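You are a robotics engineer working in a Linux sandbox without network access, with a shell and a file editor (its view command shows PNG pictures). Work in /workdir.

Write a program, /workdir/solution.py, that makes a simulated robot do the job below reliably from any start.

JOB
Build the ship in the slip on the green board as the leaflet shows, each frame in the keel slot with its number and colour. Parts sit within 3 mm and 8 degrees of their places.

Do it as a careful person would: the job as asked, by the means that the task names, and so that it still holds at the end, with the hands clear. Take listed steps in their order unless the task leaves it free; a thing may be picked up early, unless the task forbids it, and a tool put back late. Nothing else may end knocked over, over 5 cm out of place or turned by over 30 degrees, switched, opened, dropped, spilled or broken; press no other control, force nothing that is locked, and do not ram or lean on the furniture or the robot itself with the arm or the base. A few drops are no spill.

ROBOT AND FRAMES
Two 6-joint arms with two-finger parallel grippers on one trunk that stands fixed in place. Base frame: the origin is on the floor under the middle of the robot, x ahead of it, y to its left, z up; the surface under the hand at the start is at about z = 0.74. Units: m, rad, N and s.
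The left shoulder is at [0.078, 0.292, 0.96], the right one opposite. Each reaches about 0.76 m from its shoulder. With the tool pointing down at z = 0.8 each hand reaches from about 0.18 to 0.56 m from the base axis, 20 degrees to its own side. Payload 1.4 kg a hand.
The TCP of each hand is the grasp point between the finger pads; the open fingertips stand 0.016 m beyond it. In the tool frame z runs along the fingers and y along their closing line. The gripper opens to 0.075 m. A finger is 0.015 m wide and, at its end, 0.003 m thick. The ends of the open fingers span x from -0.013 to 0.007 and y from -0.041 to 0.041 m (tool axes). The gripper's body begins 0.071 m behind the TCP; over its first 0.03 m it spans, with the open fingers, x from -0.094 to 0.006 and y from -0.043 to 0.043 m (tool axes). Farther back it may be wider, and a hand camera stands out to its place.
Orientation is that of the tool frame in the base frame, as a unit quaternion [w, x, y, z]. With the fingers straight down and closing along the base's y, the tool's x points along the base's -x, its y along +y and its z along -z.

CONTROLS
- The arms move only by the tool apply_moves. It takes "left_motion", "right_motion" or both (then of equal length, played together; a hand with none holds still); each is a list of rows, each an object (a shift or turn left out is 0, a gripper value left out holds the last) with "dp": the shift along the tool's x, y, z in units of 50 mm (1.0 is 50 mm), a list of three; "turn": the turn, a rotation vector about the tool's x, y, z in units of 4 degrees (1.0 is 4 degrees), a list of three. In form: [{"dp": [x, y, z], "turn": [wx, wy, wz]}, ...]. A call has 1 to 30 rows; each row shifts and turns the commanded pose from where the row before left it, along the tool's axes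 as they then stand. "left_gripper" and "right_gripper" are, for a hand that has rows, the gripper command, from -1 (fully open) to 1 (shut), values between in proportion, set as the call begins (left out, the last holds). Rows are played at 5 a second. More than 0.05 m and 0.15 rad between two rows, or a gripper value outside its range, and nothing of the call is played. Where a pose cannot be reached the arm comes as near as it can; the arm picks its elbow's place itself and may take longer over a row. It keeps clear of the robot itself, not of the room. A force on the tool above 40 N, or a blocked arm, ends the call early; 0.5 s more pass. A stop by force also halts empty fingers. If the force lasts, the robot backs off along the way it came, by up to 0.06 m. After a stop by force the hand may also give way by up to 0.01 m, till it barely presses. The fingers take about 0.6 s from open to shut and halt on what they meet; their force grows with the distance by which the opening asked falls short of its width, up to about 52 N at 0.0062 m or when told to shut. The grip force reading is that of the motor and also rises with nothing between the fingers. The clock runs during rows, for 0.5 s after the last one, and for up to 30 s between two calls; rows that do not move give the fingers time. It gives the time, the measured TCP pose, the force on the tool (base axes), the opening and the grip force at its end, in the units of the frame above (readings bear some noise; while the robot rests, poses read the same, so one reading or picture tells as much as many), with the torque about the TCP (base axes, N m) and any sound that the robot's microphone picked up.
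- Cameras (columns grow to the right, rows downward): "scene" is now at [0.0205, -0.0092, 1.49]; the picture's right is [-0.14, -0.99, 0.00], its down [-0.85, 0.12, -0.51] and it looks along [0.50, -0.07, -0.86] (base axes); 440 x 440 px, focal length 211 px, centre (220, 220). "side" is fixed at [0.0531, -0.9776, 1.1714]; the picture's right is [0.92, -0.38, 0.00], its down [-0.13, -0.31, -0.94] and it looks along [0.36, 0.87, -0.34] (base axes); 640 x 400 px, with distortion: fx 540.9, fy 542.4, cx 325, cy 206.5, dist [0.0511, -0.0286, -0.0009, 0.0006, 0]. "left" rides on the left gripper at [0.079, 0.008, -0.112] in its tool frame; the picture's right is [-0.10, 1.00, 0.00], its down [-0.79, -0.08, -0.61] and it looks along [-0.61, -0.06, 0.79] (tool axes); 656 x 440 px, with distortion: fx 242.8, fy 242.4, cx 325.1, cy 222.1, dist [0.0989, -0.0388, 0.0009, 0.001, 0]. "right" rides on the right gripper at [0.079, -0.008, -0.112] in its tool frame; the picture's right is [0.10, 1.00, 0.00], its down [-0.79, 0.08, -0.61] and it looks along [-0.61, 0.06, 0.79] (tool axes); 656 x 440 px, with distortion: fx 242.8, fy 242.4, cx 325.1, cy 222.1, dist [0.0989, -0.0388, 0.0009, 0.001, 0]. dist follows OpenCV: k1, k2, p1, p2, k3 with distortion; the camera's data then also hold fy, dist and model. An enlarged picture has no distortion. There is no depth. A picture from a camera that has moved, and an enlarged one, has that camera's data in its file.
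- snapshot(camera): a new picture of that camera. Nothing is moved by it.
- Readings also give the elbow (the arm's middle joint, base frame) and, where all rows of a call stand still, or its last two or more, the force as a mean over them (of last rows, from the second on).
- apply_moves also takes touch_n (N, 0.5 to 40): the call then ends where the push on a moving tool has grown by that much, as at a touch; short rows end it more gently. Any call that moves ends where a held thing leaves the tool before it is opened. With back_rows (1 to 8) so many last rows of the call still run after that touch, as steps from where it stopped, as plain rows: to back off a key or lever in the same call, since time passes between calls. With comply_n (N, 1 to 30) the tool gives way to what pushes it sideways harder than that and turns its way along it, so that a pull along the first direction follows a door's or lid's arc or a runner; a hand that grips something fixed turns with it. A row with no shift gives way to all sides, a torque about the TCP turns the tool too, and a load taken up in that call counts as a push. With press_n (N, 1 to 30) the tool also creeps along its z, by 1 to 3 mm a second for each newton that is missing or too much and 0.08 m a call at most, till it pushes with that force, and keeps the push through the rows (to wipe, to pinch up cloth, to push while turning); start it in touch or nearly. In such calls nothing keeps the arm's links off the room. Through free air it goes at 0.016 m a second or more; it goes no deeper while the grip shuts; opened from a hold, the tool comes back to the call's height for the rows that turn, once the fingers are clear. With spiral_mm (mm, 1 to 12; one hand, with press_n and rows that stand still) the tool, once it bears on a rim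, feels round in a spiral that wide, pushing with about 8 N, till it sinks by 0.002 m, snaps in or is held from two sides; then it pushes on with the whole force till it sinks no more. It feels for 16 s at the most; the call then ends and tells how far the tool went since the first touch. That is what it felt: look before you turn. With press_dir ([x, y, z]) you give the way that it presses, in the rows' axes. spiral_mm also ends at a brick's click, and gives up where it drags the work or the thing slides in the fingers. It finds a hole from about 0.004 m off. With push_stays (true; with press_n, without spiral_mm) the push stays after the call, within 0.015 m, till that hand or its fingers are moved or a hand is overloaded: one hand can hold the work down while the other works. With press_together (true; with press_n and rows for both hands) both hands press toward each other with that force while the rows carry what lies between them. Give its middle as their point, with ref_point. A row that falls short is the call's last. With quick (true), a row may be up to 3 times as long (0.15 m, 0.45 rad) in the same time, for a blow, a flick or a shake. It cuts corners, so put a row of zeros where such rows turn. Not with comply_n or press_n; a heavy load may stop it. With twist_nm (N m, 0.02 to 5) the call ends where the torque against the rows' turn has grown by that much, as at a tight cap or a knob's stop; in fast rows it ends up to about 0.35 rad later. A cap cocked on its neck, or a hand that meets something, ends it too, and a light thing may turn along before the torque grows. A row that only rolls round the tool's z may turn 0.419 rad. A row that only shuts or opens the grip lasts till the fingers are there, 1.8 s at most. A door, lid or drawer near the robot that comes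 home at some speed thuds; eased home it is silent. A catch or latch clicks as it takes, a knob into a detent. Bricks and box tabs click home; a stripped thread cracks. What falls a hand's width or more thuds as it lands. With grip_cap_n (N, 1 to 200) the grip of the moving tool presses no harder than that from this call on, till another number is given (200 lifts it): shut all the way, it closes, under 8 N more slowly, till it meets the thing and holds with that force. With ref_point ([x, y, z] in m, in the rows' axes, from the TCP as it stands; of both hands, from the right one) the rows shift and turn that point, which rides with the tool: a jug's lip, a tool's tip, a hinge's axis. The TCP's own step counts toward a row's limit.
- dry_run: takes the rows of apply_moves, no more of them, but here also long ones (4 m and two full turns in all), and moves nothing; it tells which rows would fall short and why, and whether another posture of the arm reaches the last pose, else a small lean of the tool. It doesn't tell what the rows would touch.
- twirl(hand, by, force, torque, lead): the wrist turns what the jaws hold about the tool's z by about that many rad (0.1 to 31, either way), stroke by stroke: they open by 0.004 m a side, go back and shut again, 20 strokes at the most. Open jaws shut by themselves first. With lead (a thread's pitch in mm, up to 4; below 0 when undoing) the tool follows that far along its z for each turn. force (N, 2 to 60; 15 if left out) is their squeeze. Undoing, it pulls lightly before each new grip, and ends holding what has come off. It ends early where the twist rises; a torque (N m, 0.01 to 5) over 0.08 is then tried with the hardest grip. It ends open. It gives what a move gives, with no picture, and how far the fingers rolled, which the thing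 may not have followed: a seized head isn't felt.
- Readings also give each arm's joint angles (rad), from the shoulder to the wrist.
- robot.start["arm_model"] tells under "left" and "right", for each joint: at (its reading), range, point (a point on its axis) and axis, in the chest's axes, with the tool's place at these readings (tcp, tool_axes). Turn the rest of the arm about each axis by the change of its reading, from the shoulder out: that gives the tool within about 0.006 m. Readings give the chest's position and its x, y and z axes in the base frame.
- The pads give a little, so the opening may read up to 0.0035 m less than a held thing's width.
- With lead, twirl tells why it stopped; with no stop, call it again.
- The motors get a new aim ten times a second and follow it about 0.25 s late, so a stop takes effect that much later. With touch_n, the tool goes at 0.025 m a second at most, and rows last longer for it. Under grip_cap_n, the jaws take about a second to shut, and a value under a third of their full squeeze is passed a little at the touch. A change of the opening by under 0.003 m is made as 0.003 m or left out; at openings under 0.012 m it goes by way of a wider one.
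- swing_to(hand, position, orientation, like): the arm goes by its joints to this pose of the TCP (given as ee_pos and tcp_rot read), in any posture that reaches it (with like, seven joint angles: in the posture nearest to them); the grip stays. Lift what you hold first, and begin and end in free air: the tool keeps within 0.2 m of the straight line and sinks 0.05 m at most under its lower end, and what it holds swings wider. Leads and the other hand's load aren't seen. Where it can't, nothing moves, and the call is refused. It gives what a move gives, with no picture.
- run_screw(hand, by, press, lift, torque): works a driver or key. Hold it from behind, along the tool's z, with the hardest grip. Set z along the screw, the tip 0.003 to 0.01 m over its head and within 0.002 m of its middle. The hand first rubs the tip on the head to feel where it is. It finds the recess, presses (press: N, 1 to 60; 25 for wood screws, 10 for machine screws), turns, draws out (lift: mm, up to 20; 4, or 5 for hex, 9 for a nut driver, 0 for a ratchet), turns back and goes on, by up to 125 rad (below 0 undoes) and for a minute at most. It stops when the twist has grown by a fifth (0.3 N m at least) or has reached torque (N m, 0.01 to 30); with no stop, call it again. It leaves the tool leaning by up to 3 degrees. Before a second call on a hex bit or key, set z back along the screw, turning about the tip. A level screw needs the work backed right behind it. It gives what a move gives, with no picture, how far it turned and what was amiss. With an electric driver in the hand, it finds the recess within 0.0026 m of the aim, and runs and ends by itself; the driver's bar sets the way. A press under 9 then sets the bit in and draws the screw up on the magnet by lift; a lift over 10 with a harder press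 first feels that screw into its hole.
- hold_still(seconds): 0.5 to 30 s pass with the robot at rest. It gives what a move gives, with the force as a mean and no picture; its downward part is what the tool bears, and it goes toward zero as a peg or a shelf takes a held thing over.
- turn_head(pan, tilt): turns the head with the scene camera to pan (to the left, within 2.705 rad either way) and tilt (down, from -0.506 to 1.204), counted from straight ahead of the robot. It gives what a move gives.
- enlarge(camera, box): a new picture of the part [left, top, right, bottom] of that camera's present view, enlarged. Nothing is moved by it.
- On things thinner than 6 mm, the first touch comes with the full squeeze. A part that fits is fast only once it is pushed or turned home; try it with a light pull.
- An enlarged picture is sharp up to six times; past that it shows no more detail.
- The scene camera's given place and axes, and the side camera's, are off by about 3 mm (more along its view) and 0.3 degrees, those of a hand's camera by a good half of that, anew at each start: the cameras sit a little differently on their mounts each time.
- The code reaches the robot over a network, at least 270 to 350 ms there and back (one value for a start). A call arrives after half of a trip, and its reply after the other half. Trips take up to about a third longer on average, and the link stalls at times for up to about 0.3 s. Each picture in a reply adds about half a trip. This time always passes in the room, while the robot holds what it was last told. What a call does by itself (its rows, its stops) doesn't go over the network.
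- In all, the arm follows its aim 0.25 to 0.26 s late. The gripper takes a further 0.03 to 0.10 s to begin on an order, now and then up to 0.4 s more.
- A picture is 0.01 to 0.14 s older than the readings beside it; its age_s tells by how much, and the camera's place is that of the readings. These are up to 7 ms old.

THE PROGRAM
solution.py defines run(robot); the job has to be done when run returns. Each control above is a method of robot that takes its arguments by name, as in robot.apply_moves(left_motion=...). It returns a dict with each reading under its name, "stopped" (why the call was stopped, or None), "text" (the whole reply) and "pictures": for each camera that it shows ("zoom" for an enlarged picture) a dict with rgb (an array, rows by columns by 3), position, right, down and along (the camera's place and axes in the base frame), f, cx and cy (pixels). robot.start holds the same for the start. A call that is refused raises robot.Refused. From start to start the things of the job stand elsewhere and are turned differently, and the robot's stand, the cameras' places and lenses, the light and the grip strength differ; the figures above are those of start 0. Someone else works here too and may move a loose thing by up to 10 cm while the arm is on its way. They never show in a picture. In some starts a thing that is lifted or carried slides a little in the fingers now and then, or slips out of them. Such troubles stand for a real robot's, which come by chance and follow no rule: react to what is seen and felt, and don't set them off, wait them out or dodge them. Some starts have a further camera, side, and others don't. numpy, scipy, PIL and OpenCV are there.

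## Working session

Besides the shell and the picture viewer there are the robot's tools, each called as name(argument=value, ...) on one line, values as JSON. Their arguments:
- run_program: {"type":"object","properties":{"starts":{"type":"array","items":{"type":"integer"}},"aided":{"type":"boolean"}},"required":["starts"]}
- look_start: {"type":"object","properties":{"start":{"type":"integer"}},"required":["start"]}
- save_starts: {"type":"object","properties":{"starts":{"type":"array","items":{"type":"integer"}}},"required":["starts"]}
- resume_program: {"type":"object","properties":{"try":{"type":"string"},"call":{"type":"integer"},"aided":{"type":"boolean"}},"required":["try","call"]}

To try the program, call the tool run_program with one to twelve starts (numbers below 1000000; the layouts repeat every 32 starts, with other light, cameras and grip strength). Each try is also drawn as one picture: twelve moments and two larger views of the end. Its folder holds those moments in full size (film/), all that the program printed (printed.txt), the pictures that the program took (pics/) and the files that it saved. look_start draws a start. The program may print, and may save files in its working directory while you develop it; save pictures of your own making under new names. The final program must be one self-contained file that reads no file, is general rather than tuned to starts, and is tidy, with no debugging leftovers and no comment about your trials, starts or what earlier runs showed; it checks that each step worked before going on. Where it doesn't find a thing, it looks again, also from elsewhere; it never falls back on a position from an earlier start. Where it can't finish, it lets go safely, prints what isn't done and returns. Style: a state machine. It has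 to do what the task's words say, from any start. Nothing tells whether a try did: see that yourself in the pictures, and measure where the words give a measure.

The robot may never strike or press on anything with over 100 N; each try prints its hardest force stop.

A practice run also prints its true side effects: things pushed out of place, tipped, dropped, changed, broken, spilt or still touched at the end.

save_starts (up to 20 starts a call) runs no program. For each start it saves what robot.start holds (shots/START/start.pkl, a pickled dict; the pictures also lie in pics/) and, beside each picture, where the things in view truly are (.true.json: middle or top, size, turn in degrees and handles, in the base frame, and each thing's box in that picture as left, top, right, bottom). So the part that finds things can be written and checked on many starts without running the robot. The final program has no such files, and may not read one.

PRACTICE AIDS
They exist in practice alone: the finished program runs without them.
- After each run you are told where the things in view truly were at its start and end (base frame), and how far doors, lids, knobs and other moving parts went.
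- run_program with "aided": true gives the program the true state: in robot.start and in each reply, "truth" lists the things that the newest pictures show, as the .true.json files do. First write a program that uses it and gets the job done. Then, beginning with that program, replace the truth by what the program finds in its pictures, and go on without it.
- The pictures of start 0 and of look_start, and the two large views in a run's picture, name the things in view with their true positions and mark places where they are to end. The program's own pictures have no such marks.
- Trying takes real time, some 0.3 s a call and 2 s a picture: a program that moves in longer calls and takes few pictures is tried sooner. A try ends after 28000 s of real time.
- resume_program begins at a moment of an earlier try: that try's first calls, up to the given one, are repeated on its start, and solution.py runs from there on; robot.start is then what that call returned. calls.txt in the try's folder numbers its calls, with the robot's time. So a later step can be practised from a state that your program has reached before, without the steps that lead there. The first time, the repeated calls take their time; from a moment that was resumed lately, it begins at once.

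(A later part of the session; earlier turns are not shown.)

```bash
cd /workdir && cat src/50_arm.py src/55_room.py
```

```text
# ----------------------------------------------------------------------------- arms

def reading_pose(reply, hand):
    w, x, y, z = reply[hand + "_tcp_rot"]
    return pose(reply[hand + "_ee_pos"], Rotation.from_quat([x, y, z, w]).as_matrix())


class Linkage:
    """One arm's joints, and how its true pose differs from what the motors read.

    The difference is learnt from the pictures: an offset for each joint, a shift of the whole arm,
    a twist of the tool, and the sag of three joints.
    """
    JOINTS = [0, 1, 3, 4, 5, 6]
    LEAST_BEND = 0.4                        # keeps the elbow from straightening out
    DOUBT = np.r_[np.array([1, 1.5, 1.5, 4, 3, 4]) * DEG, [0.03] * 3, [0.003] * 3, [0.4 * DEG] * 3, 0.02, 0.04, 0.06]
    SCATTER = np.diag(np.r_[[0.001] * 3, [0.25 * DEG] * 3] ** 2)

    def __init__(self, start, hand):
        model = start["arm_model"][hand]
        chest = pose(start["chest position"], square_up(np.array(start["chest axes"]).T))
        self.zero = np.array(model["at"])[self.JOINTS]
        self.low, self.high = np.array(model["range"])[self.JOINTS].T
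        self.low[2] = max(self.low[2], self.LEAST_BEND)
        self.points = apply(chest, np.array(model["point"])[self.JOINTS])
        self.axes = unit(np.array(model["axis"])[self.JOINTS]) @ chest[:3, :3].T
        self.tool = chest @ pose(model["tcp"], square_up(np.array(model["tool_axes"]).T))
        self.cross = skew(self.axes)
        self.error, self.doubt = np.zeros(len(self.DOUBT)), np.diag(self.DOUBT ** 2)
        self.learn(self.zero, self.tool, np.diag([0.009 ** 2] * 3 + [1.0] * 3))

    def chain(self, q):
        """The tool's pose, and each joint's axis and a point on it."""
        angle = (q - self.zero)[..., None, None]
        turns = np.eye(3) + np.sin(angle) * self.cross + (1 - np.cos(angle)) * (self.cross @ self.cross)
        links = pose(self.points - (turns @ self.points[..., None])[..., 0], turns)
        frames = np.stack(list(itertools.accumulate(np.moveaxis(links, -3, 0), np.matmul)), -3)
        axes = (frames[..., :3, :3] @ self.axes[..., None])[..., 0]
        points = (frames[..., :3, :3] @ self.points[..., None])[..., 0] + frames[..., :3, 3]
        return frames[..., 5, :, :] @ self.tool, axes, points

    def read_pose(self, q):
        return self.chain(q)[0]

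    def true_chain(self, q, error):
        T, axes, points = self.chain(q)
        levers = (points[..., 5:, :] + T[..., None, :3, 3]) / 2 - points[..., 1:4, :]
        bent = q + error[..., :6]
        bent[..., 1:4] += error[..., 15:] * np.cross(axes[..., 1:4, :], levers)[..., 2]
        T, axes, points = self.chain(bent)
        return shifted(T, error[..., 6:9]) @ twist_pose(error[..., 9:15]), axes, points + error[..., None, 6:9]

    def true_pose(self, q):
        return self.true_chain(q, self.error)[0]

    def sensitivity(self, q):
        nudged = self.true_chain(q, self.error + 1e-5 * np.eye(len(self.error)))[0]
        return pose_twist(inv(self.true_pose(q)) @ nudged).T / 1e-5

    def pose_doubt(self, q):
        slope = self.sensitivity(q)
        return slope @ self.doubt @ slope.T + self.SCATTER

    def learn(self, q, seen, covariance):
        slope = self.sensitivity(q)
        gain = self.doubt @ slope.T @ inv(slope @ self.doubt @ slope.T + covariance + self.SCATTER)
        self.error = self.error + gain @ pose_twist(inv(self.true_pose(q)) @ seen)
        self.doubt = self.doubt - gain @ slope @ self.doubt + np.diag((0.004 * self.DOUBT) ** 2)

    def seeds(self, goals):
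        """Postures to start from, with the elbow up and the wrist unflipped."""
        way = goals[:, :3, 3] - 0.15 * goals[:, :3, 2] - 0.044 * goals[:, :3, 0] - self.points[0]
        q = np.tile([0, 0.4, 1.6, 0.9, np.pi / 2, 0], (len(goals), 1))
        q[:, 0] = np.arctan2(way[:, 1], way[:, 0]) * self.axes[0, 2]
        twist = inv(self.read_pose(q)) @ goals
        roll = np.arctan2(twist[:, 1, 0] - twist[:, 0, 1], twist[:, 0, 0] + twist[:, 1, 1])
        q[:, 5] = np.clip(roll * (self.axes[5] @ self.tool[:3, 2]), self.low[5], self.high[5])
        return q

    def solve(self, goals, seeds=None, true=True):
        """For a stack of tool poses, the joint readings that come nearest, and which of them get there."""
        q = self.seeds(goals) if seeds is None else np.array(np.broadcast_to(seeds, (len(goals), 6)))
        weight, size, active = np.array([1, 1, 1, 0.2, 0.2, 0.2]), np.full(len(q), np.inf), np.arange(len(q))
        for step in range(30):
            T, axes, points = self.true_chain(q[active], self.error) if true else self.chain(q[active])
            miss = weight * np.c_[(goals[active] - T)[:, :3, 3], rot_vector((goals[active] @ inv(T))[:, :3, :3])]
            last, size[active] = size[active], norm(miss, axis=1)
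            going = (size[active] > 2e-5) & ((step < 6) | (size[active] < 0.95 * last))
            active, miss = active[going], miss[going]
            if not len(active):
                break
            slope = np.concatenate([np.cross(axes, T[:, None, :3, 3] - points), axes], 2)[going] * weight
            damping = (1e-5 + 0.1 * size[active, None, None] ** 2) * np.eye(6)
            change = np.linalg.solve(slope @ slope.swapaxes(1, 2) + damping, slope @ miss[..., None])[..., 0]
            change /= np.maximum(1, 2 * np.abs(change).max(1, keepdims=True))
            q[active] = np.clip(q[active] + change, self.low, self.high)
        return q, size < 2e-4


class Arm:
    """One arm with its hand and camera: where it is, and the calls that move it."""
    FULL_OPENING = 0.075
    ROW_UNITS = np.repeat([0.05, 4 * DEG], 3)
    ROW_GRAIN = np.repeat([0.0001, 0.01 * DEG], 3)          # the robot plays rows in whole multiples of these
    WIND_UP = np.array([1, 0, 0, 0, 1, 1]) * 0.6 * DEG      # takes up the slack in the joints that bear no weight
    CREEP = 0.0015                          # the length of a row in slow moves

    def __init__(self, robot, hand):
        self.robot, self.hand, self.side = robot, hand, 1 if hand == "left" else -1
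        self.linkage = Linkage(robot.start, hand)
        self.tool = Node(pose())
        mount = inv(reading_pose(robot.start, hand)) @ camera_pose(robot.start["pictures"][hand])
        self.camera = Node(mount, self.tool)
        self.fingers = [Body(finger_shape(side), pose(), self.tool) for side in (1, -1)]
        self.finger_skins = [np.vstack([fine[fine[:, 2] > -0.01], finger.shape.skin(0.008)])
                             for finger in self.fingers for fine in [finger.shape.skin(0.003)]]
        self.palm_skin = palm_shape().skin(0.013)
        self.drift = pose()                 # what the last picture showed beyond the linkage's model
        self.fresh = True                   # no picture has been taken since the last long move
        self.lag = np.zeros(6)              # how far the soft joints trail the command as the hand comes down
        self.command = None
        self.parked = self.calibrated = False
        self.read(robot.start)

    def read(self, reply):
        seed = np.array(reply[self.hand + "_joint angles"])[Linkage.JOINTS]
        self.q = self.linkage.solve(reading_pose(reply, self.hand)[None], seed, true=False)[0][0]
        self.width = reply[self.hand + "_grip_width"]
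        self.tool.local = self.linkage.true_pose(self.q) @ self.drift
        for finger, side in zip(self.fingers, (1, -1)):
            finger.local = pose((0, side * self.width / 2, 0))

    def doubt(self):
        """The leeway of the tool's pose before a picture is fitted."""
        if self.fresh:
            return 1.3 * np.linalg.cholesky(self.linkage.pose_doubt(self.q))
        return leeway(0.0008, 0.25 * DEG)

    def trust(self, covariance):
        """Takes over the tool's pose as a picture has just shown it."""
        if self.fresh:
            self.linkage.learn(self.q, self.tool.local, covariance)
        self.drift, self.fresh = inv(self.linkage.true_pose(self.q)) @ self.tool.local, False

    def park_pose(self):
        return pose((0.14, self.side * 0.6, 0.99), tool_turn(self.side * 75 * DEG, 15 * DEG))

    def skin(self, width):
        spread = [skin + (0, side * width / 2, 0) for skin, side in zip(self.finger_skins, (1, -1))]
        return np.vstack(spread + [self.palm_skin])

    def view(self, points=None):
        return zoomed(self.robot, self.hand, self.camera, points, 0.3)

    def swing(self, T):
        """Goes to a pose by the robot's own means, after which its command is known exactly."""
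        x, y, z, w = Rotation.from_matrix(T[:3, :3]).as_quat()
        reply = self.robot.swing_to(hand=self.hand, position=T[:3, 3].tolist(), orientation=[w, x, y, z])
        self.command, self.drift, self.fresh = T, pose(), True
        self.read(reply)

    def play(self, joints, opening=None):
        """One row for each of the postures; with an opening, the fingers are set as the rows begin."""
        self.parked = False
        for first in range(0, len(joints), 30):
            rows, command = [], self.command
            for T in self.linkage.read_pose(joints[first:first + 30]):
                step = np.rint(pose_twist(inv(command) @ T) / self.ROW_GRAIN) * self.ROW_GRAIN
                command = command @ twist_pose(step)
                shift, turn = (step / self.ROW_UNITS).reshape(2, 3).tolist()
                rows.append({"dp": shift, "turn": turn})
            call = {self.hand + "_motion": rows}
            if opening is not None:
                call[self.hand + "_gripper"] = float(1 - 2 * min(opening / self.FULL_OPENING, 1))
            reply = self.robot.apply_moves(**call)
            self.command = command
            self.read(reply)
            if reply["stopped"]:
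                self.command = reading_pose(reply, self.hand)
                raise Trouble(f"the {self.hand} arm was stopped: {reply['stopped']}")

    def aim(self):
        return self.linkage.solve(self.command[None], self.q, true=False)[0][0]

    def follow(self, postures, pace=1.0, opening=None):
        """Goes through postures that lie close together, starting and ending gently."""
        postures = np.vstack([self.aim(), postures])
        poses = self.linkage.read_pose(postures)
        shift, turn = pose_gap(poses[:-1], poses[1:])
        way = np.r_[0, np.cumsum(np.maximum(shift / 0.042, turn / 0.12) + 1e-9)] / pace
        speeds = np.ones(int(way[-1]) + 3)
        speeds[[0, -2, -1]] = 0.45, 0.55, 0.2
        marks = np.cumsum(speeds) / speeds.sum() * way[-1]
        self.play(np.stack([np.interp(marks, way, joint) for joint in postures.T], 1), opening)

    def aimed_pose(self):
        return self.linkage.true_pose(self.aim() - self.lag) @ self.drift

    def line(self, start, end, step):
        """Commands for a straight move in steps of about that length, which ends gently."""
        shift, turn = pose_gap(start, end)
        speeds = np.r_[np.ones(1 + int(max(shift, 0.2 * turn) / step)), 0.5]
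        poses = blend(start, end, np.cumsum(speeds) / speeds.sum())
        return self.linkage.solve(poses @ inv(self.drift), self.q)[0] + self.lag

    def glide(self, T, step):
        self.play(self.line(self.aimed_pose(), T, step))

    def eased(self):
        """Commands that take off the load with which the hand leans on whatever it touches."""
        return self.line(self.aimed_pose(), self.tool.pose, self.CREEP)

    def lift(self, height):
        self.play(np.vstack([self.eased(), self.line(self.tool.pose, raised(self.tool.pose, height), 0.008)]))

    def descend(self, top, T):
        """Comes slowly down from one pose to another, always in the same way, so that the joints trail alike."""
        start = self.tool.pose
        rise = top[2, 3] - start[2, 3]
        corner = raised(start, rise) if rise > 0 else raised(top, -rise)
        up = np.vstack([self.eased(), self.line(start, corner, 0.006), self.line(corner, top, 0.006)])
        down = self.line(top, T, self.CREEP)
        wound = np.r_[np.linspace(0, 1, len(up)) ** 3, np.maximum(1 - np.arange(1, len(down) + 1) / min(len(down), 8), 0)]
        self.play(np.vstack([up, down]) + wound[:, None] * self.WIND_UP)

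    def lower(self, T):
        """Comes down to a pose in free air, and learns how far the joints trail."""
        self.descend(raised(T, 0.012), T)
        trail = self.aim() - self.q - self.lag
        if np.abs(trail).max() < 1.5 * DEG:
            self.lag += 0.3 * trail

    def travel(self, path, pace, opening=None):
        """A long move, after which nothing that the last picture showed holds any more."""
        self.drift, self.fresh = pose(), True
        self.follow(path[1:] + self.lag, pace, opening)

    def inward(self):
        """The level direction from the tool to the shoulder. An upward force bends the arm the other way."""
        return unit((self.linkage.points[0] - self.tool.pose[:3, 3]) * (1, 1, 0))

    def set_fingers(self, opening):
        self.play(np.tile(self.aim(), (4, 1)), opening)


# ----------------------------------------------------------------------------- room to move

class Relief:
    """The height of everything on the bench, grown by a row of margins, and the robot's own beam."""
    MARGINS = np.array([0, 1, 2, 3, 5, 8, 12, 18])
    CORNER, SIZE = np.array([-0.1, -0.9]), (950, 1700)      # the cells are 1 mm wide; heights are in 0.1 mm

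    def __init__(self, board, bodies):
        x, y = np.ogrid[:self.SIZE[0], :self.SIZE[1]]
        x, y = x + (self.CORNER[0] - board[0, 3]) / MM, y + (self.CORNER[1] - board[1, 3]) / MM
        leaflet = np.minimum(1.6 * (x - 150), 270) * (x > 162) * (np.abs(y) < 260)
        clutter = 50.0 * ((y < -590) | (y > 495))
        heights = (10 * (np.maximum(leaflet, clutter) + board[2, 3] / MM - BOARD_THICK)).astype(np.int16)
        tops = []
        for body in bodies:
            T, shape = body.pose, body.shape
            for k in np.flatnonzero(shape.normals @ T[2, :3] > 0.15):
                points = apply(T, shape.points[shape.first[k]:shape.first[k + 1]])
                loops = np.split((points[:, :2] - self.CORNER) / MM, shape.cuts[k])
                tops.append((10 * points[:, 2].max() / MM, loops))
        drawn = np.zeros(self.SIZE, np.int16)
        for height, loops in sorted(tops, key=lambda top: top[0]):
            cv2.fillPoly(drawn, [np.rint(8 * loop[:, ::-1]).astype(np.int32) for loop in loops], height, shift=3)
        layers = [np.maximum(heights, drawn)]
        for grow in np.diff(self.MARGINS).tolist():
            disc = cv2.getStructuringElement(cv2.MORPH_ELLIPSE, (2 * grow + 1, 2 * grow + 1))
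            layers.append(cv2.dilate(layers[-1], disc) + 10 * grow)
        self.layers = cv2.merge(layers).reshape(-1, len(layers))

    def under(self, points):
        cell = np.clip(np.rint((points[..., :2] - self.CORNER) / MM).astype(int), 0, np.array(self.SIZE) - 1)
        return cell[..., 0] * self.SIZE[1] + cell[..., 1]

    def clearance(self, points):
        """For each set of points, the largest of the margins that it keeps, or -1, in mm."""
        over = (10 / MM * points[..., 2:]).astype(np.int16) > self.layers[self.under(points)]
        return np.r_[-1, self.MARGINS][over.all(-2).sum(-1)]

    def settled(self, part, poses, count):
        """Lets the part down from each pose and tips it until its middle is lowest, judged by so many points."""
        skin, middle = RNG.permutation(part.skin)[:count], part.surface.mean(0, keepdims=True)
        for first in (0.01, 0.003):
            points, centres = apply(poses, skin), apply(poses, middle)
            sunk = self.layers[self.under(points), 0] * (MM / 10) - points[..., 2]
            arms = (points - centres)[..., :2]
            gain = inv(3 * arms.swapaxes(1, 2) @ arms / len(skin) + 0.02 ** 2 * np.eye(2))
            slope = np.zeros((len(poses), 2, 1))
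            for soft in np.geomspace(first, first / 20, 8):
                left = sunk - (arms @ slope)[..., 0]
                share = np.exp((left - left.max(1, keepdims=True)) / soft)
                slope += soft * gain @ arms.swapaxes(1, 2) @ (share / share.sum(1, keepdims=True))[..., None]
            turn = np.c_[slope[:, 1], -slope[:, 0], np.zeros(len(poses))]
            poses = raised(turned_about(centres[:, 0], turn) @ poses, (sunk - (arms @ slope)[..., 0]).max(1))
        return poses


SHELF = shelf_shape()


def robot_gap(points, joints):
    """For each set of points, how far it keeps from the beam and from the arm's own upper links, in mm."""
    beam = norm(np.maximum(np.maximum(SHELF.low - points, points - SHELF.high), 0), axis=-1)
    shoulder, upper = joints[..., 1:2, :], joints[..., 2:3, :] - joints[..., 1:2, :]
    share = np.clip(np.sum((points - shoulder) * upper, -1) / np.sum(upper ** 2, -1), -0.3, 1)
    link = norm(points - shoulder - share[..., None] * upper, axis=-1) - 0.045
    return np.minimum(beam, link).min(-1) / MM


def link_points(joints):
    """Points on the underside of the forearm and the wrist."""
    centres = np.stack([(joints[:, 2] + joints[:, 3]) / 2, joints[:, 3], joints[:, 4]], 1)
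    ring = 0.04 * np.array([(1, 0, -0.5), (-1, 0, -0.5), (0, 1, -0.5), (0, -1, -0.5), (0, 0, -1)])
    return (centres[:, :, None] + ring).reshape(len(joints), -1, 3)


def room_at(arm, q, skin, relief):
    """For each posture, the clearance from the things on the bench and from the robot itself."""
    T, _, joints = arm.linkage.true_chain(q, arm.linkage.error)
    points = apply(T, skin)
    return relief.clearance(np.concatenate([points, link_points(joints)], 1)), robot_gap(points, joints)


def strain(linkage, q):
    """How awkward each posture is: near full stretch or near a joint's stop."""
    joints = linkage.chain(q)[2]
    stretch = norm(joints[:, 3] - joints[:, 1], axis=1)
    spare = np.minimum(q - linkage.low, linkage.high - q).min(1)
    cost = np.maximum((stretch - 0.46) / 0.03, 0) ** 2 + np.maximum((0.25 - spare) / 0.1, 0) ** 2
    return np.where((stretch > 0.508) | (spare < 0.06), np.inf, cost)


def find_path(arm, goal, skin, relief):
    """Postures from the present one to `goal` that keep clear: straight, or lifted and bowed aside."""
    linkage, ends = arm.linkage, np.array([arm.q, goal])
    poses = linkage.true_pose(ends)
    tops = np.r_[np.arange(poses[:, 2, 3].min(), 1.06, 0.015), RNG.uniform(poses[:, 2, 3].min(), 1.06, 150)]
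    shifts = RNG.normal(0, 0.05, (len(tops), 2, 3)) * (np.arange(len(tops)) >= len(tops) - 150)[:, None, None]
    shifts[..., 2] = np.maximum(tops[:, None] - poses[:, 2, 3], 0)
    vias = linkage.solve(shifted(poses, shifts).reshape(-1, 4, 4), np.tile(ends, (len(tops), 1)))[0].reshape(-1, 2, 6)
    routes = np.concatenate([np.tile(ends[:1], (len(tops), 1, 1)), vias, np.tile(ends[1:], (len(tops), 1, 1))], 1)
    lengths = 0.5 * np.abs(np.diff(routes, axis=1)).max(2)
    end_room = room_at(arm, ends, skin, relief)
    for margin, robot_margin in ((18, 30), (12, 20), (5, 10)):
        for index in np.argsort(lengths.sum(1) + norm(shifts[..., :2], axis=2).sum(1)):
            way = np.r_[0, np.cumsum(lengths[index] + 1e-9)]
            marks = np.linspace(0, way[-1], 3 + int(way[-1] / 0.012))
            path = np.stack([np.interp(marks, way, joint) for joint in routes[index].T], 1)
            slack = np.maximum(np.c_[marks, way[-1] - marks] - 0.02, 0) * 150 - 2
            needs = [np.minimum((room + slack).min(1), most) for room, most in zip(end_room, (margin, robot_margin))]
            if all((room >= need[sample]).all() for sample in (slice(2, None, 5), slice(None))
                   for room, need in zip(room_at(arm, path[sample], skin, relief), needs)):
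                return path
    raise Trouble(f"there is no clear way for the {arm.hand} arm")
```

```bash
cd /workdir && cat src/70_plan.py src/65_bench.py src/60_find.py
```

```text
# ----------------------------------------------------------------------------- grips and places

Place = namedtuple("Place", "host local gates caught")  # a pose on a host, and the way down to it, as for a Kind
Plan = namedtuple("Plan", "cost arm grip width place")
BOARD_WAY, STAND_WAY = ([(6, 6), HOME], 4), ([(15, 15), (5, 5), HOME], 7)
SPARE = 0.010                                           # the fingers open this much wider than the part
REGRIP = 9                                              # the cost of putting a part down on its way
TIGHTNESS = [-1, 0, 1, 2, 3, 5, 8, 12], [np.inf, np.inf, 9, 5, 2.5, 1, 0.3, 0]


def tightness(room):
    return np.array(TIGHTNESS[1] + [0])[np.searchsorted(TIGHTNESS[0], room)]


def tool_costs(arm, stages, skin, relief):
    """How bad it is for the arm to take up, one after another, the tool poses in each column of `stages`."""
    which, seeds, sums = np.flatnonzero(stages[0][:, 2, 2] < -0.3), None, 0
    costs = np.full(len(stages[0]), np.inf)
    for tools in stages:
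        if len(which):
            q, reached = arm.linkage.solve(tools[which], seeds)
            sums = sums + np.where(reached, strain(arm.linkage, q) / 2, np.inf)
            which, seeds, sums = which[sums < np.inf], q[sums < np.inf], sums[sums < np.inf]
        if len(which):
            room, gap = room_at(arm, seeds, skin, relief)
            sums += tightness(room) + np.where(gap < 8, np.inf, np.maximum(30 - gap, 0) / 8)
    costs[which] = sums
    return costs


def grip_costs(arms, part, T, relief, wanted, gate=(0, 0)):
    """By arm, twin and grip, how bad the wanted grips are with the part at T and on its way there through a gate."""
    costs = np.full((len(arms), *part.grips.shape[:2]), np.inf)
    for width in np.unique(part.widths[wanted]):
        chosen = wanted & (part.widths == width)
        grips = part.grips[:, chosen].reshape(-1, 4, 4)
        tilted = T @ moving_ends(part.ends(grips), np.outer(np.subtract(gate, gate[0]), (0, 0, MM))) @ grips
        stages = [T @ grips, raised(tilted, max(0.04, gate[0] * MM + 0.015))]
        for arm, table in zip(arms, costs):
            table[:, chosen] = tool_costs(arm, stages, arm.skin(width + SPARE), relief).reshape(len(table), -1)
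    return costs


def own_costs(arm, part, board):
    """How bad each grip is in itself, and by the room that the part leaves the hand; low grips need it fallen."""
    costs = np.full(len(part.widths), np.inf)
    for rest in {0, part.rest}:
        T = raised(board, 0.2) @ part.rests[rest]
        relief = Relief(board, [Body(part.shape, T)])
        for width in np.unique(part.widths[part.grip_rests == rest]):
            chosen = (part.grip_rests == rest) & (part.widths == width)
            costs[chosen] = tightness(relief.clearance(apply(T @ part.grips[0, chosen], arm.skin(width + SPARE)))) / 2
    return costs + part.dislikes


def free_places(bench, part, relief, near):
    """Yields places where the part can be put down, with their cost: empty stands, then spots near `near`.

    A fallen part may stay on its side, and a stubby one may be put down aslant, to right itself.
    """
    stands = [(*stand, yaw) for stand in part.kind.stands for yaw in (0, np.pi)[:2 - part.round]]
    stands += [(*block, yaw) for block in KEEL_BLOCKS for yaw in (-np.pi / 2, np.pi / 2)] * part.is_frame
    for local in standing(np.reshape(stands, (-1, 3)) * (MM, MM, 1)):
        if relief.clearance(apply(raised(bench.board.pose @ local, 0.017), part.skin)) >= 5:
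            yield 0, Place(bench.board, local, *STAND_WAY)
    shares = {0: 12 * bool(stands)}                     # shares of the part's fall, with their cost
    if part.rest:
        shares.update({1: 0} if stands else {1: 0, 0.2: 3})
    rests = dict(zip(shares, part.resting(np.outer(list(shares), part.falls[part.rest]))))
    spots = np.array(list(itertools.product(np.arange(-0.19, 0.12, 0.015), np.arange(-0.4, 0.4, 0.015))))
    spots = spots[np.argsort(norm(apply(bench.board.pose, np.c_[spots, np.zeros(len(spots))])[:, :2] - near, axis=1))]
    taken = {}
    for spot, yaw, share in itertools.product(spots, np.array([0, 45, -45, 90, -90, 135, -135, 180]) * DEG, shares):
        local = flat_pose(*spot, 0, yaw) @ rests[share]
        if (part.round and yaw and not share) or over_edge(apply(local, part.shape.corners)).max() > -0.003:
            continue
        if all(norm(spot - other) > 0.04 for other in taken.setdefault((yaw, share), [])):
            if relief.clearance(apply(raised(bench.board.pose @ local, 0.013), part.skin)) >= 12:
                taken[yaw, share].append(spot)
                yield shares[share], Place(bench.board, local, *BOARD_WAY)


def resting_place(bench, arm, part):
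    """The best place to put down a part as the hand now holds it."""
    relief = bench.relief(but=part)
    extras, places = zip(*itertools.islice(free_places(bench, part, relief, (0.35, 0.15 * arm.side)), 100))
    tools = bench.board.pose @ np.array([place.local for place in places]) @ inv(part.local)
    costs = extras + tool_costs(arm, [tools, raised(tools, 0.04)], arm.skin(arm.width + SPARE), relief)
    if costs.min() == np.inf:
        raise Trouble(f"there is no place to put down the {part.name}")
    return places[np.argmin(costs)]


def viewpoint(bench, arms, spot):
    """The arm and the tool's pose from which a hand's camera has a clear view of a spot on the board."""
    yaws, leans = np.array(list(itertools.product(range(0, 360, 30), (0, -20, 20, 40)))).T * DEG
    turns, relief, choices = np.array([tool_turn(*angles) for angles in zip(yaws, leans)]), bench.relief(), []
    for arm in arms:
        sight = apply(arm.camera.local, np.outer(np.linspace(0.1, 1, 19), (0, -0.07, 0.25)))
        tools = pose(apply(bench.board.pose, (*spot, 0)), turns) @ pose(-sight[-1])
        costs = tool_costs(arm, [tools], np.vstack([arm.skin(Arm.FULL_OPENING), sight[:-4]]), relief)
        costs += 4 * leans ** 2 + 2 * arm.parked
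        choices.append((costs.min(), arm, tools[np.argmin(costs)]))
    cost, arm, T = min(choices, key=lambda choice: choice[0])
    return (arm, T) if cost < np.inf else (None, None)


def hemmed_in(bench, arms):
    """A loose part that the growing ship would put out of reach, if there is one."""
    finals = {bench.slip: bench.slip.pose}
    for index, part in enumerate(bench.parts):
        if part.found and not part.seated and not part.kind.stands:
            ship = [Body(other.shape, finals[other]) for other in bench.parts[:index]]
            later = Relief(bench.board.pose, bench.landmarks + ship + [p for p in bench.parts[index + 1:] if p.found])
            own = own_costs(arms[0], part, bench.board.pose)
            then, now = ((own + grip_costs(arms, part, part.pose, relief, own < np.inf)).min()
                         for relief in (later, bench.relief(but=part)))
            if then > now + 4:
                return part
        finals[part] = finals[part.host] @ part.seat
    return None


def make_plan(bench, arms, part, aside=False):
    """The arm, the grip and the place for the first move of the cheapest chain that brings the part to its seat."""
    relief, own = bench.relief(but=part), own_costs(arms[0], part, bench.board.pose)
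    wanted, kind = own < np.inf, part.kind
    pick = own + grip_costs(arms, part, part.pose, relief, wanted) + 0.7 * np.array([[[arm.parked]] for arm in arms])
    places, extras = [Place(part.host, part.seat, kind.gates, kind.caught)], [0]
    tables = [grip_costs(arms, part, part.host.pose @ part.seat, relief, wanted, kind.gates[0])]
    best_case = pick.min() + (tables[0] + own).min() + REGRIP + 2
    side = sum(arms[np.argmin(costs.min((1, 2)))].side for costs in (pick, tables[0] + own))
    more = itertools.islice(free_places(bench, part, relief, (0.34, 0.12 * side)), 160)
    while True:
        least = np.min(tables, 2)
        moves, onward = np.min(least[:, None] + least + own, (2, 3)), np.r_[0, np.full(len(places) - 1, np.inf)]
        for _ in range(3):
            onward[1:] = (np.min(moves + onward, 1) + extras + REGRIP)[1:]
        onward[0] = np.inf if aside else 0
        totals = pick.min(1) + least + onward[:, None, None]
        extra, place = next(more, (np.inf, None))
        if totals.min() <= best_case + extra:
            break
        places.append(place)
        extras.append(extra)
        tables.append(grip_costs(arms, part, bench.board.pose @ place.local, relief, wanted))
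    if totals.min() == np.inf:
        raise Trouble(f"no grip brings the {part.name} to its place")
    goal, hand, index = np.unravel_index(np.argmin(totals), totals.shape)
    taken, put = np.argmin(pick[hand, :, index]), np.argmin(tables[goal][hand, :, index])
    place = places[goal]._replace(local=places[goal].local @ part.spins[put - taken])
    return Plan(totals.min(), arms[hand], part.grips[taken, index], part.widths[index], place)


class Workbench:
    """What is known to stand on the bench, and how it is found."""
    WHOLE = np.array([-0.035, -0.03]), np.array([0.215, 0.48])     # middle and half sizes, in the board's axes
    PATCHES = np.array(list(itertools.product((-0.14, 0.07), np.linspace(-0.42, 0.38, 5))))
    PATCH = np.array([0.12, 0.12])                                 # half sizes of what a hand's camera searches at once

    def __init__(self, robot):
        self.robot = robot
        self.board = Body(board_shape(), pose())
        self.slip, self.stands = Body(slip_shape(), pose(), self.board), Body(stands_shape(), pose(), self.board)
        self.landmarks = [self.board, self.slip, self.stands]
        self.backdrop = [Body(bench_shape(), pose(), self.board), Body(SHELF, pose())]
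        self.parts = kit(self.slip)
        self.head = None                    # the head's camera, once it has been fitted to the board

    def known_parts(self, but=None):
        return [part for part in self.parts if part.found and part is not but]

    def bodies(self, but=None):
        return self.landmarks + self.backdrop + self.known_parts(but)

    def relief(self, but=None):
        return Relief(self.board.pose, self.landmarks + self.known_parts(but))

    def head_picture(self, box=None):
        whole = [0, 0, *self.robot.start["pictures"]["scene"]["rgb"].shape[1::-1]]
        return self.robot.enlarge(camera="scene", box=box or whole)["pictures"]["zoom"]

    def face_board(self):
        """Turns the head to the board, and places the board roughly."""
        for pan in (0, -0.6, 0.6):
            self.robot.turn_head(pan=pan, tilt=1.05)
            picture = self.head_picture()
            place, score = guess_board(View(picture, Node(camera_pose(picture))))
            if score > 0.35:
                self.board.local = place
                self.robot.turn_head(pan=float(np.arctan2(place[1, 3], 1)), tilt=1.05)
                return
        raise Trouble("the green board is not in sight")

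    def overview(self):
        """A sharp view of the whole board from the head camera, put together from enlarged pieces."""
        if self.head is None:
            self.face_board()
        picture = self.head_picture()
        camera, side = Node(camera_pose(picture)), picture["rgb"].shape[0]
        middle, half = self.WHOLE
        spots = np.c_[middle + half * RNG.uniform(-1, 1, (2000, 2)), RNG.uniform(0, 0.05, 2000)]
        uv = np.clip(View(picture, camera).project(apply(self.board.pose, spots)), 0, side - 1)
        step = int(side / 5.5)
        origin = (uv.min(0) + uv.max(0) - step * np.ceil(np.ptp(uv, axis=0) / step)) // 2
        corners = np.clip(origin + step * np.unique((uv - origin) // step, axis=0), 0, side - step).astype(int)
        view = View(joined([self.head_picture([*c.tolist(), *(c + step).tolist()]) for c in corners]), camera)
        free = {camera: leeway((0.003, 0.003, 0.005), 0.3 * DEG)}
        free[self.slip if self.head else self.board] = leeway((0.006, 0.006, 0), (0, 0, 0.5 * DEG))
        fit = Fit([view], self.bodies(), [self.board, self.slip], free, [0.015, 0.006, 0.003], 60)
        if min(fit.support([self.board])[0], fit.support([self.slip])[0]) < 0.35:
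            raise Trouble("the board and the slip do not look as they should")
        self.head = camera
        return view

    def head_view(self, points):
        return zoomed(self.robot, "scene", self.head, points, 0.16)

    def resting_leeway(self, part, shift, turn):
        """How a part on the board may be off; one that is astray or lies over the board's edge may also be tilted."""
        if part.astray:
            spans = norm((part.shape.high - part.shape.low) * (1 - np.eye(3)), axis=1)
            return part.leeway(shift, np.clip(2 * shift / spans, 1 * DEG, 8 * DEG), part.shape.middle)
        outside = over_edge(apply(part.local, part.shape.corners))
        tilt = 0.3 * DEG + (outside.min() < 0.002 < outside.max() + 0.004) * min(0.005 / part.size, 7 * DEG)
        pivot = part.shape.middle
        if part.kind.stands and not part.rest:
            tilt, pivot = 1.2 * DEG, np.zeros(3)
        sink = 0.0002 + 0.0015 * (outside.max() > -0.002)
        return part.leeway((shift, shift, sink), (tilt, tilt, turn), pivot, part.pose[:3, :3].T)

    def guesses(self, part, evidence, area, fallen):
        """Yields lots of poses that the part may have, with their odds: in a stand or its seat, upright, on a side."""
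        if part.kind.stands:
            poses = self.board.pose @ standing(np.c_[part.kind.stands, np.zeros(len(part.kind.stands))] * MM)
            taken = [other.pose[:3, 3] for other in self.known_parts(but=part)]
            poses = [T for T in poses if all(norm(T[:3, 3] - place) > 0.01 for place in taken)]
            yield 1.35, sorted(poses, key=lambda T: -evidence.score(part, T[None], 2000)[0])[:2]
        if part.astray:
            yield 1.2, [part.host.pose @ part.seat]
        relief = self.relief(but=part) if part.astray and fallen else None
        for index, rest in enumerate(part.rests if fallen else part.rests[:not part.kind.stands]):
            def lay(places, count):
                poses = self.board.pose @ standing(places) @ rest
                return relief.settled(part, poses, count) if relief else poses
            yield 1 - 0.15 * bool(index), evidence.likely_poses(part, lay, 1 if index else part.kind.turns, *area)

    def find(self, part, view, area=WHOLE, others=(), doubtful=True):
        """Looks in the view for a better place for a loose part. A doubtful or fallen find counts only if asked."""
        bodies = self.bodies(but=part) + list(others)
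        evidence, known = Evidence(view, bodies), (part.merit, part.pose)
        results = [known]
        for odds, poses in self.guesses(part, evidence, area, doubtful):
            results += [(odds * merit, T) for merit, T in (self.verify(part, T, evidence, bodies) for T in poses)]
            if max(merit for merit, _ in results) >= SURE:
                break
        best = max(results, key=lambda result: result[0])
        part.merit, T = best if best[0] >= (DOUBTFUL if doubtful else SURE) else known
        if part.kind is CASK and T[0, 2] > 0.5:         # its ends are alike, and the near one is easier to take
            T = T @ turned_about(part.shape.middle, (0, np.pi, 0))
        part.put(T, self.board)
        if part.astray:
            rested = self.relief(but=part).settled(part, T[None], 2000)[0]
            if norm(apply(rested, part.shape.corners) - apply(T, part.shape.corners), axis=1).max() < 0.004:
                part.put(rested, self.board)

    def verify(self, part, T, evidence, bodies):
        """Fits the part's edges to the view from a guessed pose; gives the merit of the fit and the pose."""
        part.put(T, self.board)
        shift = np.clip(part.size / 25, 0.002, 0.006)
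        piece = evidence.view.around(apply(T, part.shape.corners), 40)
        free = {part: self.resting_leeway(part, shift, np.clip(0.004 / part.size, 3 * DEG, 10 * DEG))}
        fit = Fit([piece], bodies + [part], [part], free, [3 * shift, 0.003, 0.002], 30)
        support, score = fit.support()[0], evidence.score(part, part.pose[None], 2000)[0]
        return (support > (0.42 if score > 0.1 else 0.75)) * (support + max(score, 0.1)), part.pose

    def survey(self, view):
        """Looks in the view for all parts that are not yet found for sure, the large ones first."""
        for doubtful in (False, True):
            for part in sorted(self.parts, key=lambda part: (not part.kind.stands, -part.size)):
                if part.merit < SURE and not part.seated:
                    self.find(part, view, doubtful=doubtful)
        for part in self.parts:
            last = apply(inv(self.board.pose) @ part.pose, part.shape.middle)[:2]
            part.unsearched = [last] * part.found + sorted(self.PATCHES, key=lambda spot: norm(spot - last))

# ----------------------------------------------------------------------------- finding

BOARD_LEVEL = 0.745
DOUBTFUL, SURE = 0.7, 1.2                               # merits of a find


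def guess_board(view):
    """The pose of the green board to about a centimetre, and how well the picture fits it."""
    cell = 0.005
    grid = np.stack(np.meshgrid(np.arange(-0.1, 1, cell), np.arange(-1, 1, cell), [BOARD_LEVEL], indexing="ij"), -1)[:, :, 0]
    uv = view.project(grid)
    colour = tint(view.sample(uv))
    green = (colour[..., 1] < -0.2) & (colour[..., 2] < 0.02)
    wood = (colour[..., 1] > 0.05) & (colour[..., 2] < -0.15)
    evidence = (view.inside(uv) * (green - 0.5 * wood)).astype(np.float32)
    x, y = np.ogrid[-0.235:0.2351:cell, -0.46:0.4601:cell]
    on_board = (x > BOARD_X[0] * MM) & (x < BOARD_X[1] * MM) & (np.abs(y) < BOARD_Y[1] * MM)
    pattern = np.where(on_board, 1, -1.0 * (x < BOARD_X[1] * MM + 0.03)).astype(np.float32) / on_board.sum()
    score = cv2.filter2D(evidence, -1, pattern, borderType=cv2.BORDER_CONSTANT)
    return pose(grid[np.unravel_index(np.argmax(score), score.shape)]), score.max()


def joined(tiles):
    """One picture out of enlarged pictures that a camera took from one place."""
    f = tiles[0]["f"]
    lows = np.array([(-tile["cx"], -tile["cy"]) for tile in tiles]) * [[f / tile["f"]] for tile in tiles]
    sizes = np.array([tile["rgb"].shape[1::-1] for tile in tiles]) * [[f / tile["f"]] for tile in tiles]
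    origin = lows.min(0)
    size = np.rint((lows + sizes).max(0) - origin).astype(int)
    rgb = np.zeros((size[1], size[0], 3), np.uint8)
    for tile, low in zip(tiles, lows):
        scale = f / tile["f"]
        warp = np.c_[scale * np.eye(2), low - origin + (scale - 1) / 2]
        cv2.warpAffine(tile["rgb"], warp, size.tolist(), rgb, cv2.INTER_LINEAR, cv2.BORDER_TRANSPARENT)
    return dict(tiles[0], rgb=rgb, cx=-origin[0], cy=-origin[1])


def density(stray, spread):
    spread = np.array(spread, np.float32)
    return np.exp(-0.5 * np.sum((stray / spread) ** 2, -1)) / (15.7 * spread.prod())


class Evidence:
    """Tells where a part's colours would explain a view better than the known bodies do."""
    ODD = 0.03                                           # density of colours that nothing explains

    def __init__(self, view, bodies):
        drawing = Drawing(view, bodies)
        seen = tint(cv2.GaussianBlur(view.rgb, (0, 0), 1.0) / view.gain)
        colours = np.where(drawing.colours.any(1, keepdims=True), drawing.colours, np.float32(BENCH))
        stray, owners = seen - tint(colours)[drawing.face], drawing.owners[drawing.face]
        for index in np.flatnonzero(np.bincount(owners[owners >= 0]) > owners.size / 20):
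            stray[owners == index] -= np.median(stray[::3, ::3][owners[::3, ::3] == index], 0)
        shadow = np.array([0.3, 0, 0], np.float32)
        usual = 0.7 * density(stray, (0.15, 0.06, 0.07)) + 0.3 * density(stray + shadow, (0.35, 0.1, 0.12))
        self.view = view
        self.table = np.dstack([seen, np.log(usual + self.ODD), drawing.nearness]).reshape(-1, 5)

    def gains(self, uv, colours):
        view = self.view
        cell = np.clip(np.rint(uv).astype(int), 0, (view.width - 1, view.height - 1))
        row = self.table[cell[..., 1] * view.width + cell[..., 0]]
        gain = np.log(density(row[..., :3] - colours, (0.33, 0.11, 0.14)) + self.ODD) - row[..., 3]
        return np.clip(gain / 3, -1, 1) * view.inside(uv), row[..., 4]

    def score(self, part, poses, count):
        """For each pose, the share of the part that is seen, less what is belied or runs on beyond it."""
        shape, view, pick = part.shape, self.view, RNG.permutation(len(part.faces))[:count]
        normals = shape.normals[part.faces[pick]]
        colours = tint(shape.colours[part.faces[pick]] * shade(normals @ poses[0, 2, :3])).astype(np.float32)
        T = (inv(view.camera.pose) @ poses).astype(np.float32)
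        seen, middle = apply(T, part.surface[pick].astype(np.float32)), apply(T, shape.middle[None])
        facing = np.maximum(-unit(middle) @ T[:, :3, :3] @ normals.T, 0)[:, 0]
        gains, nearness = self.gains(view.pixels(seen), colours)
        shown = nearness * (seen[..., 2] - 0.003) < 1
        angles = np.arange(12) * np.pi / 6
        ring = 0.55 * norm(shape.high - shape.low) * np.c_[np.cos(angles), np.sin(angles), np.zeros(12)]
        beyond = np.maximum(self.gains(view.pixels(middle + ring), colours.mean(0))[0], 0).mean(1)
        return np.sum(facing * shown * gains, 1) / (facing.sum(1) + 1e-6) - 0.7 * beyond

    def likely_poses(self, part, lay, turns, middle, half):
        """The best few poses, apart from each other, that `lay` makes of places and yaws in a rectangle on the board."""
        size = part.size
        tries = int(np.prod(half) / min(size, 0.1) ** 2 * 4000 / np.clip(turns, 0.1 / size, 16)) + 200
        places = np.c_[middle + half * RNG.uniform(-1, 1, (tries, 2)), RNG.uniform(-np.pi, np.pi, tries)]
        lots = np.array_split(places, 1 + tries // 4000)
        places = places[np.argsort(-np.concatenate([self.score(part, lay(lot, 80), 60) for lot in lots]))[:80]]
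        for wobble in (1, 0.6, 0.3):
            shifts = RNG.normal(0, wobble * np.array([size / 20, size / 20, min(0.015 / size, 0.4)]), (12, 80, 3))
            shifts[0] = 0
            scores = self.score(part, lay((places + shifts).reshape(-1, 3), 400), 300).reshape(12, 80)
            places, scores = (places + shifts)[scores.argmax(0), np.arange(80)], scores.max(0)
        best = []
        for index in np.argsort(-scores):
            gaps = places[best] - places[index]
            if ((norm(gaps[:, :2], axis=1) > size / 4) | ((np.cos(gaps[:, 2] * turns) < 0.8) & (turns <= 4))).all():
                best.append(index)
        return lay(places[best[:5]], 2000)


def over_edge(places):
    """How far points in the board's axes lie outside the board."""
    low, high = np.array([BOARD_X, BOARD_Y]).T * MM
    return np.maximum(low - places[..., :2], places[..., :2] - high).max(-1)


def standing(places):
    """Upright poses in the board's axes for rows of x, y and yaw."""
    heights = -BOARD_THICK * MM * np.clip(over_edge(places) / 0.01, 0, 1)
    return pose(np.c_[places[:, :2], heights], rot(places[:, 2:] * (0, 0, 1)))
```

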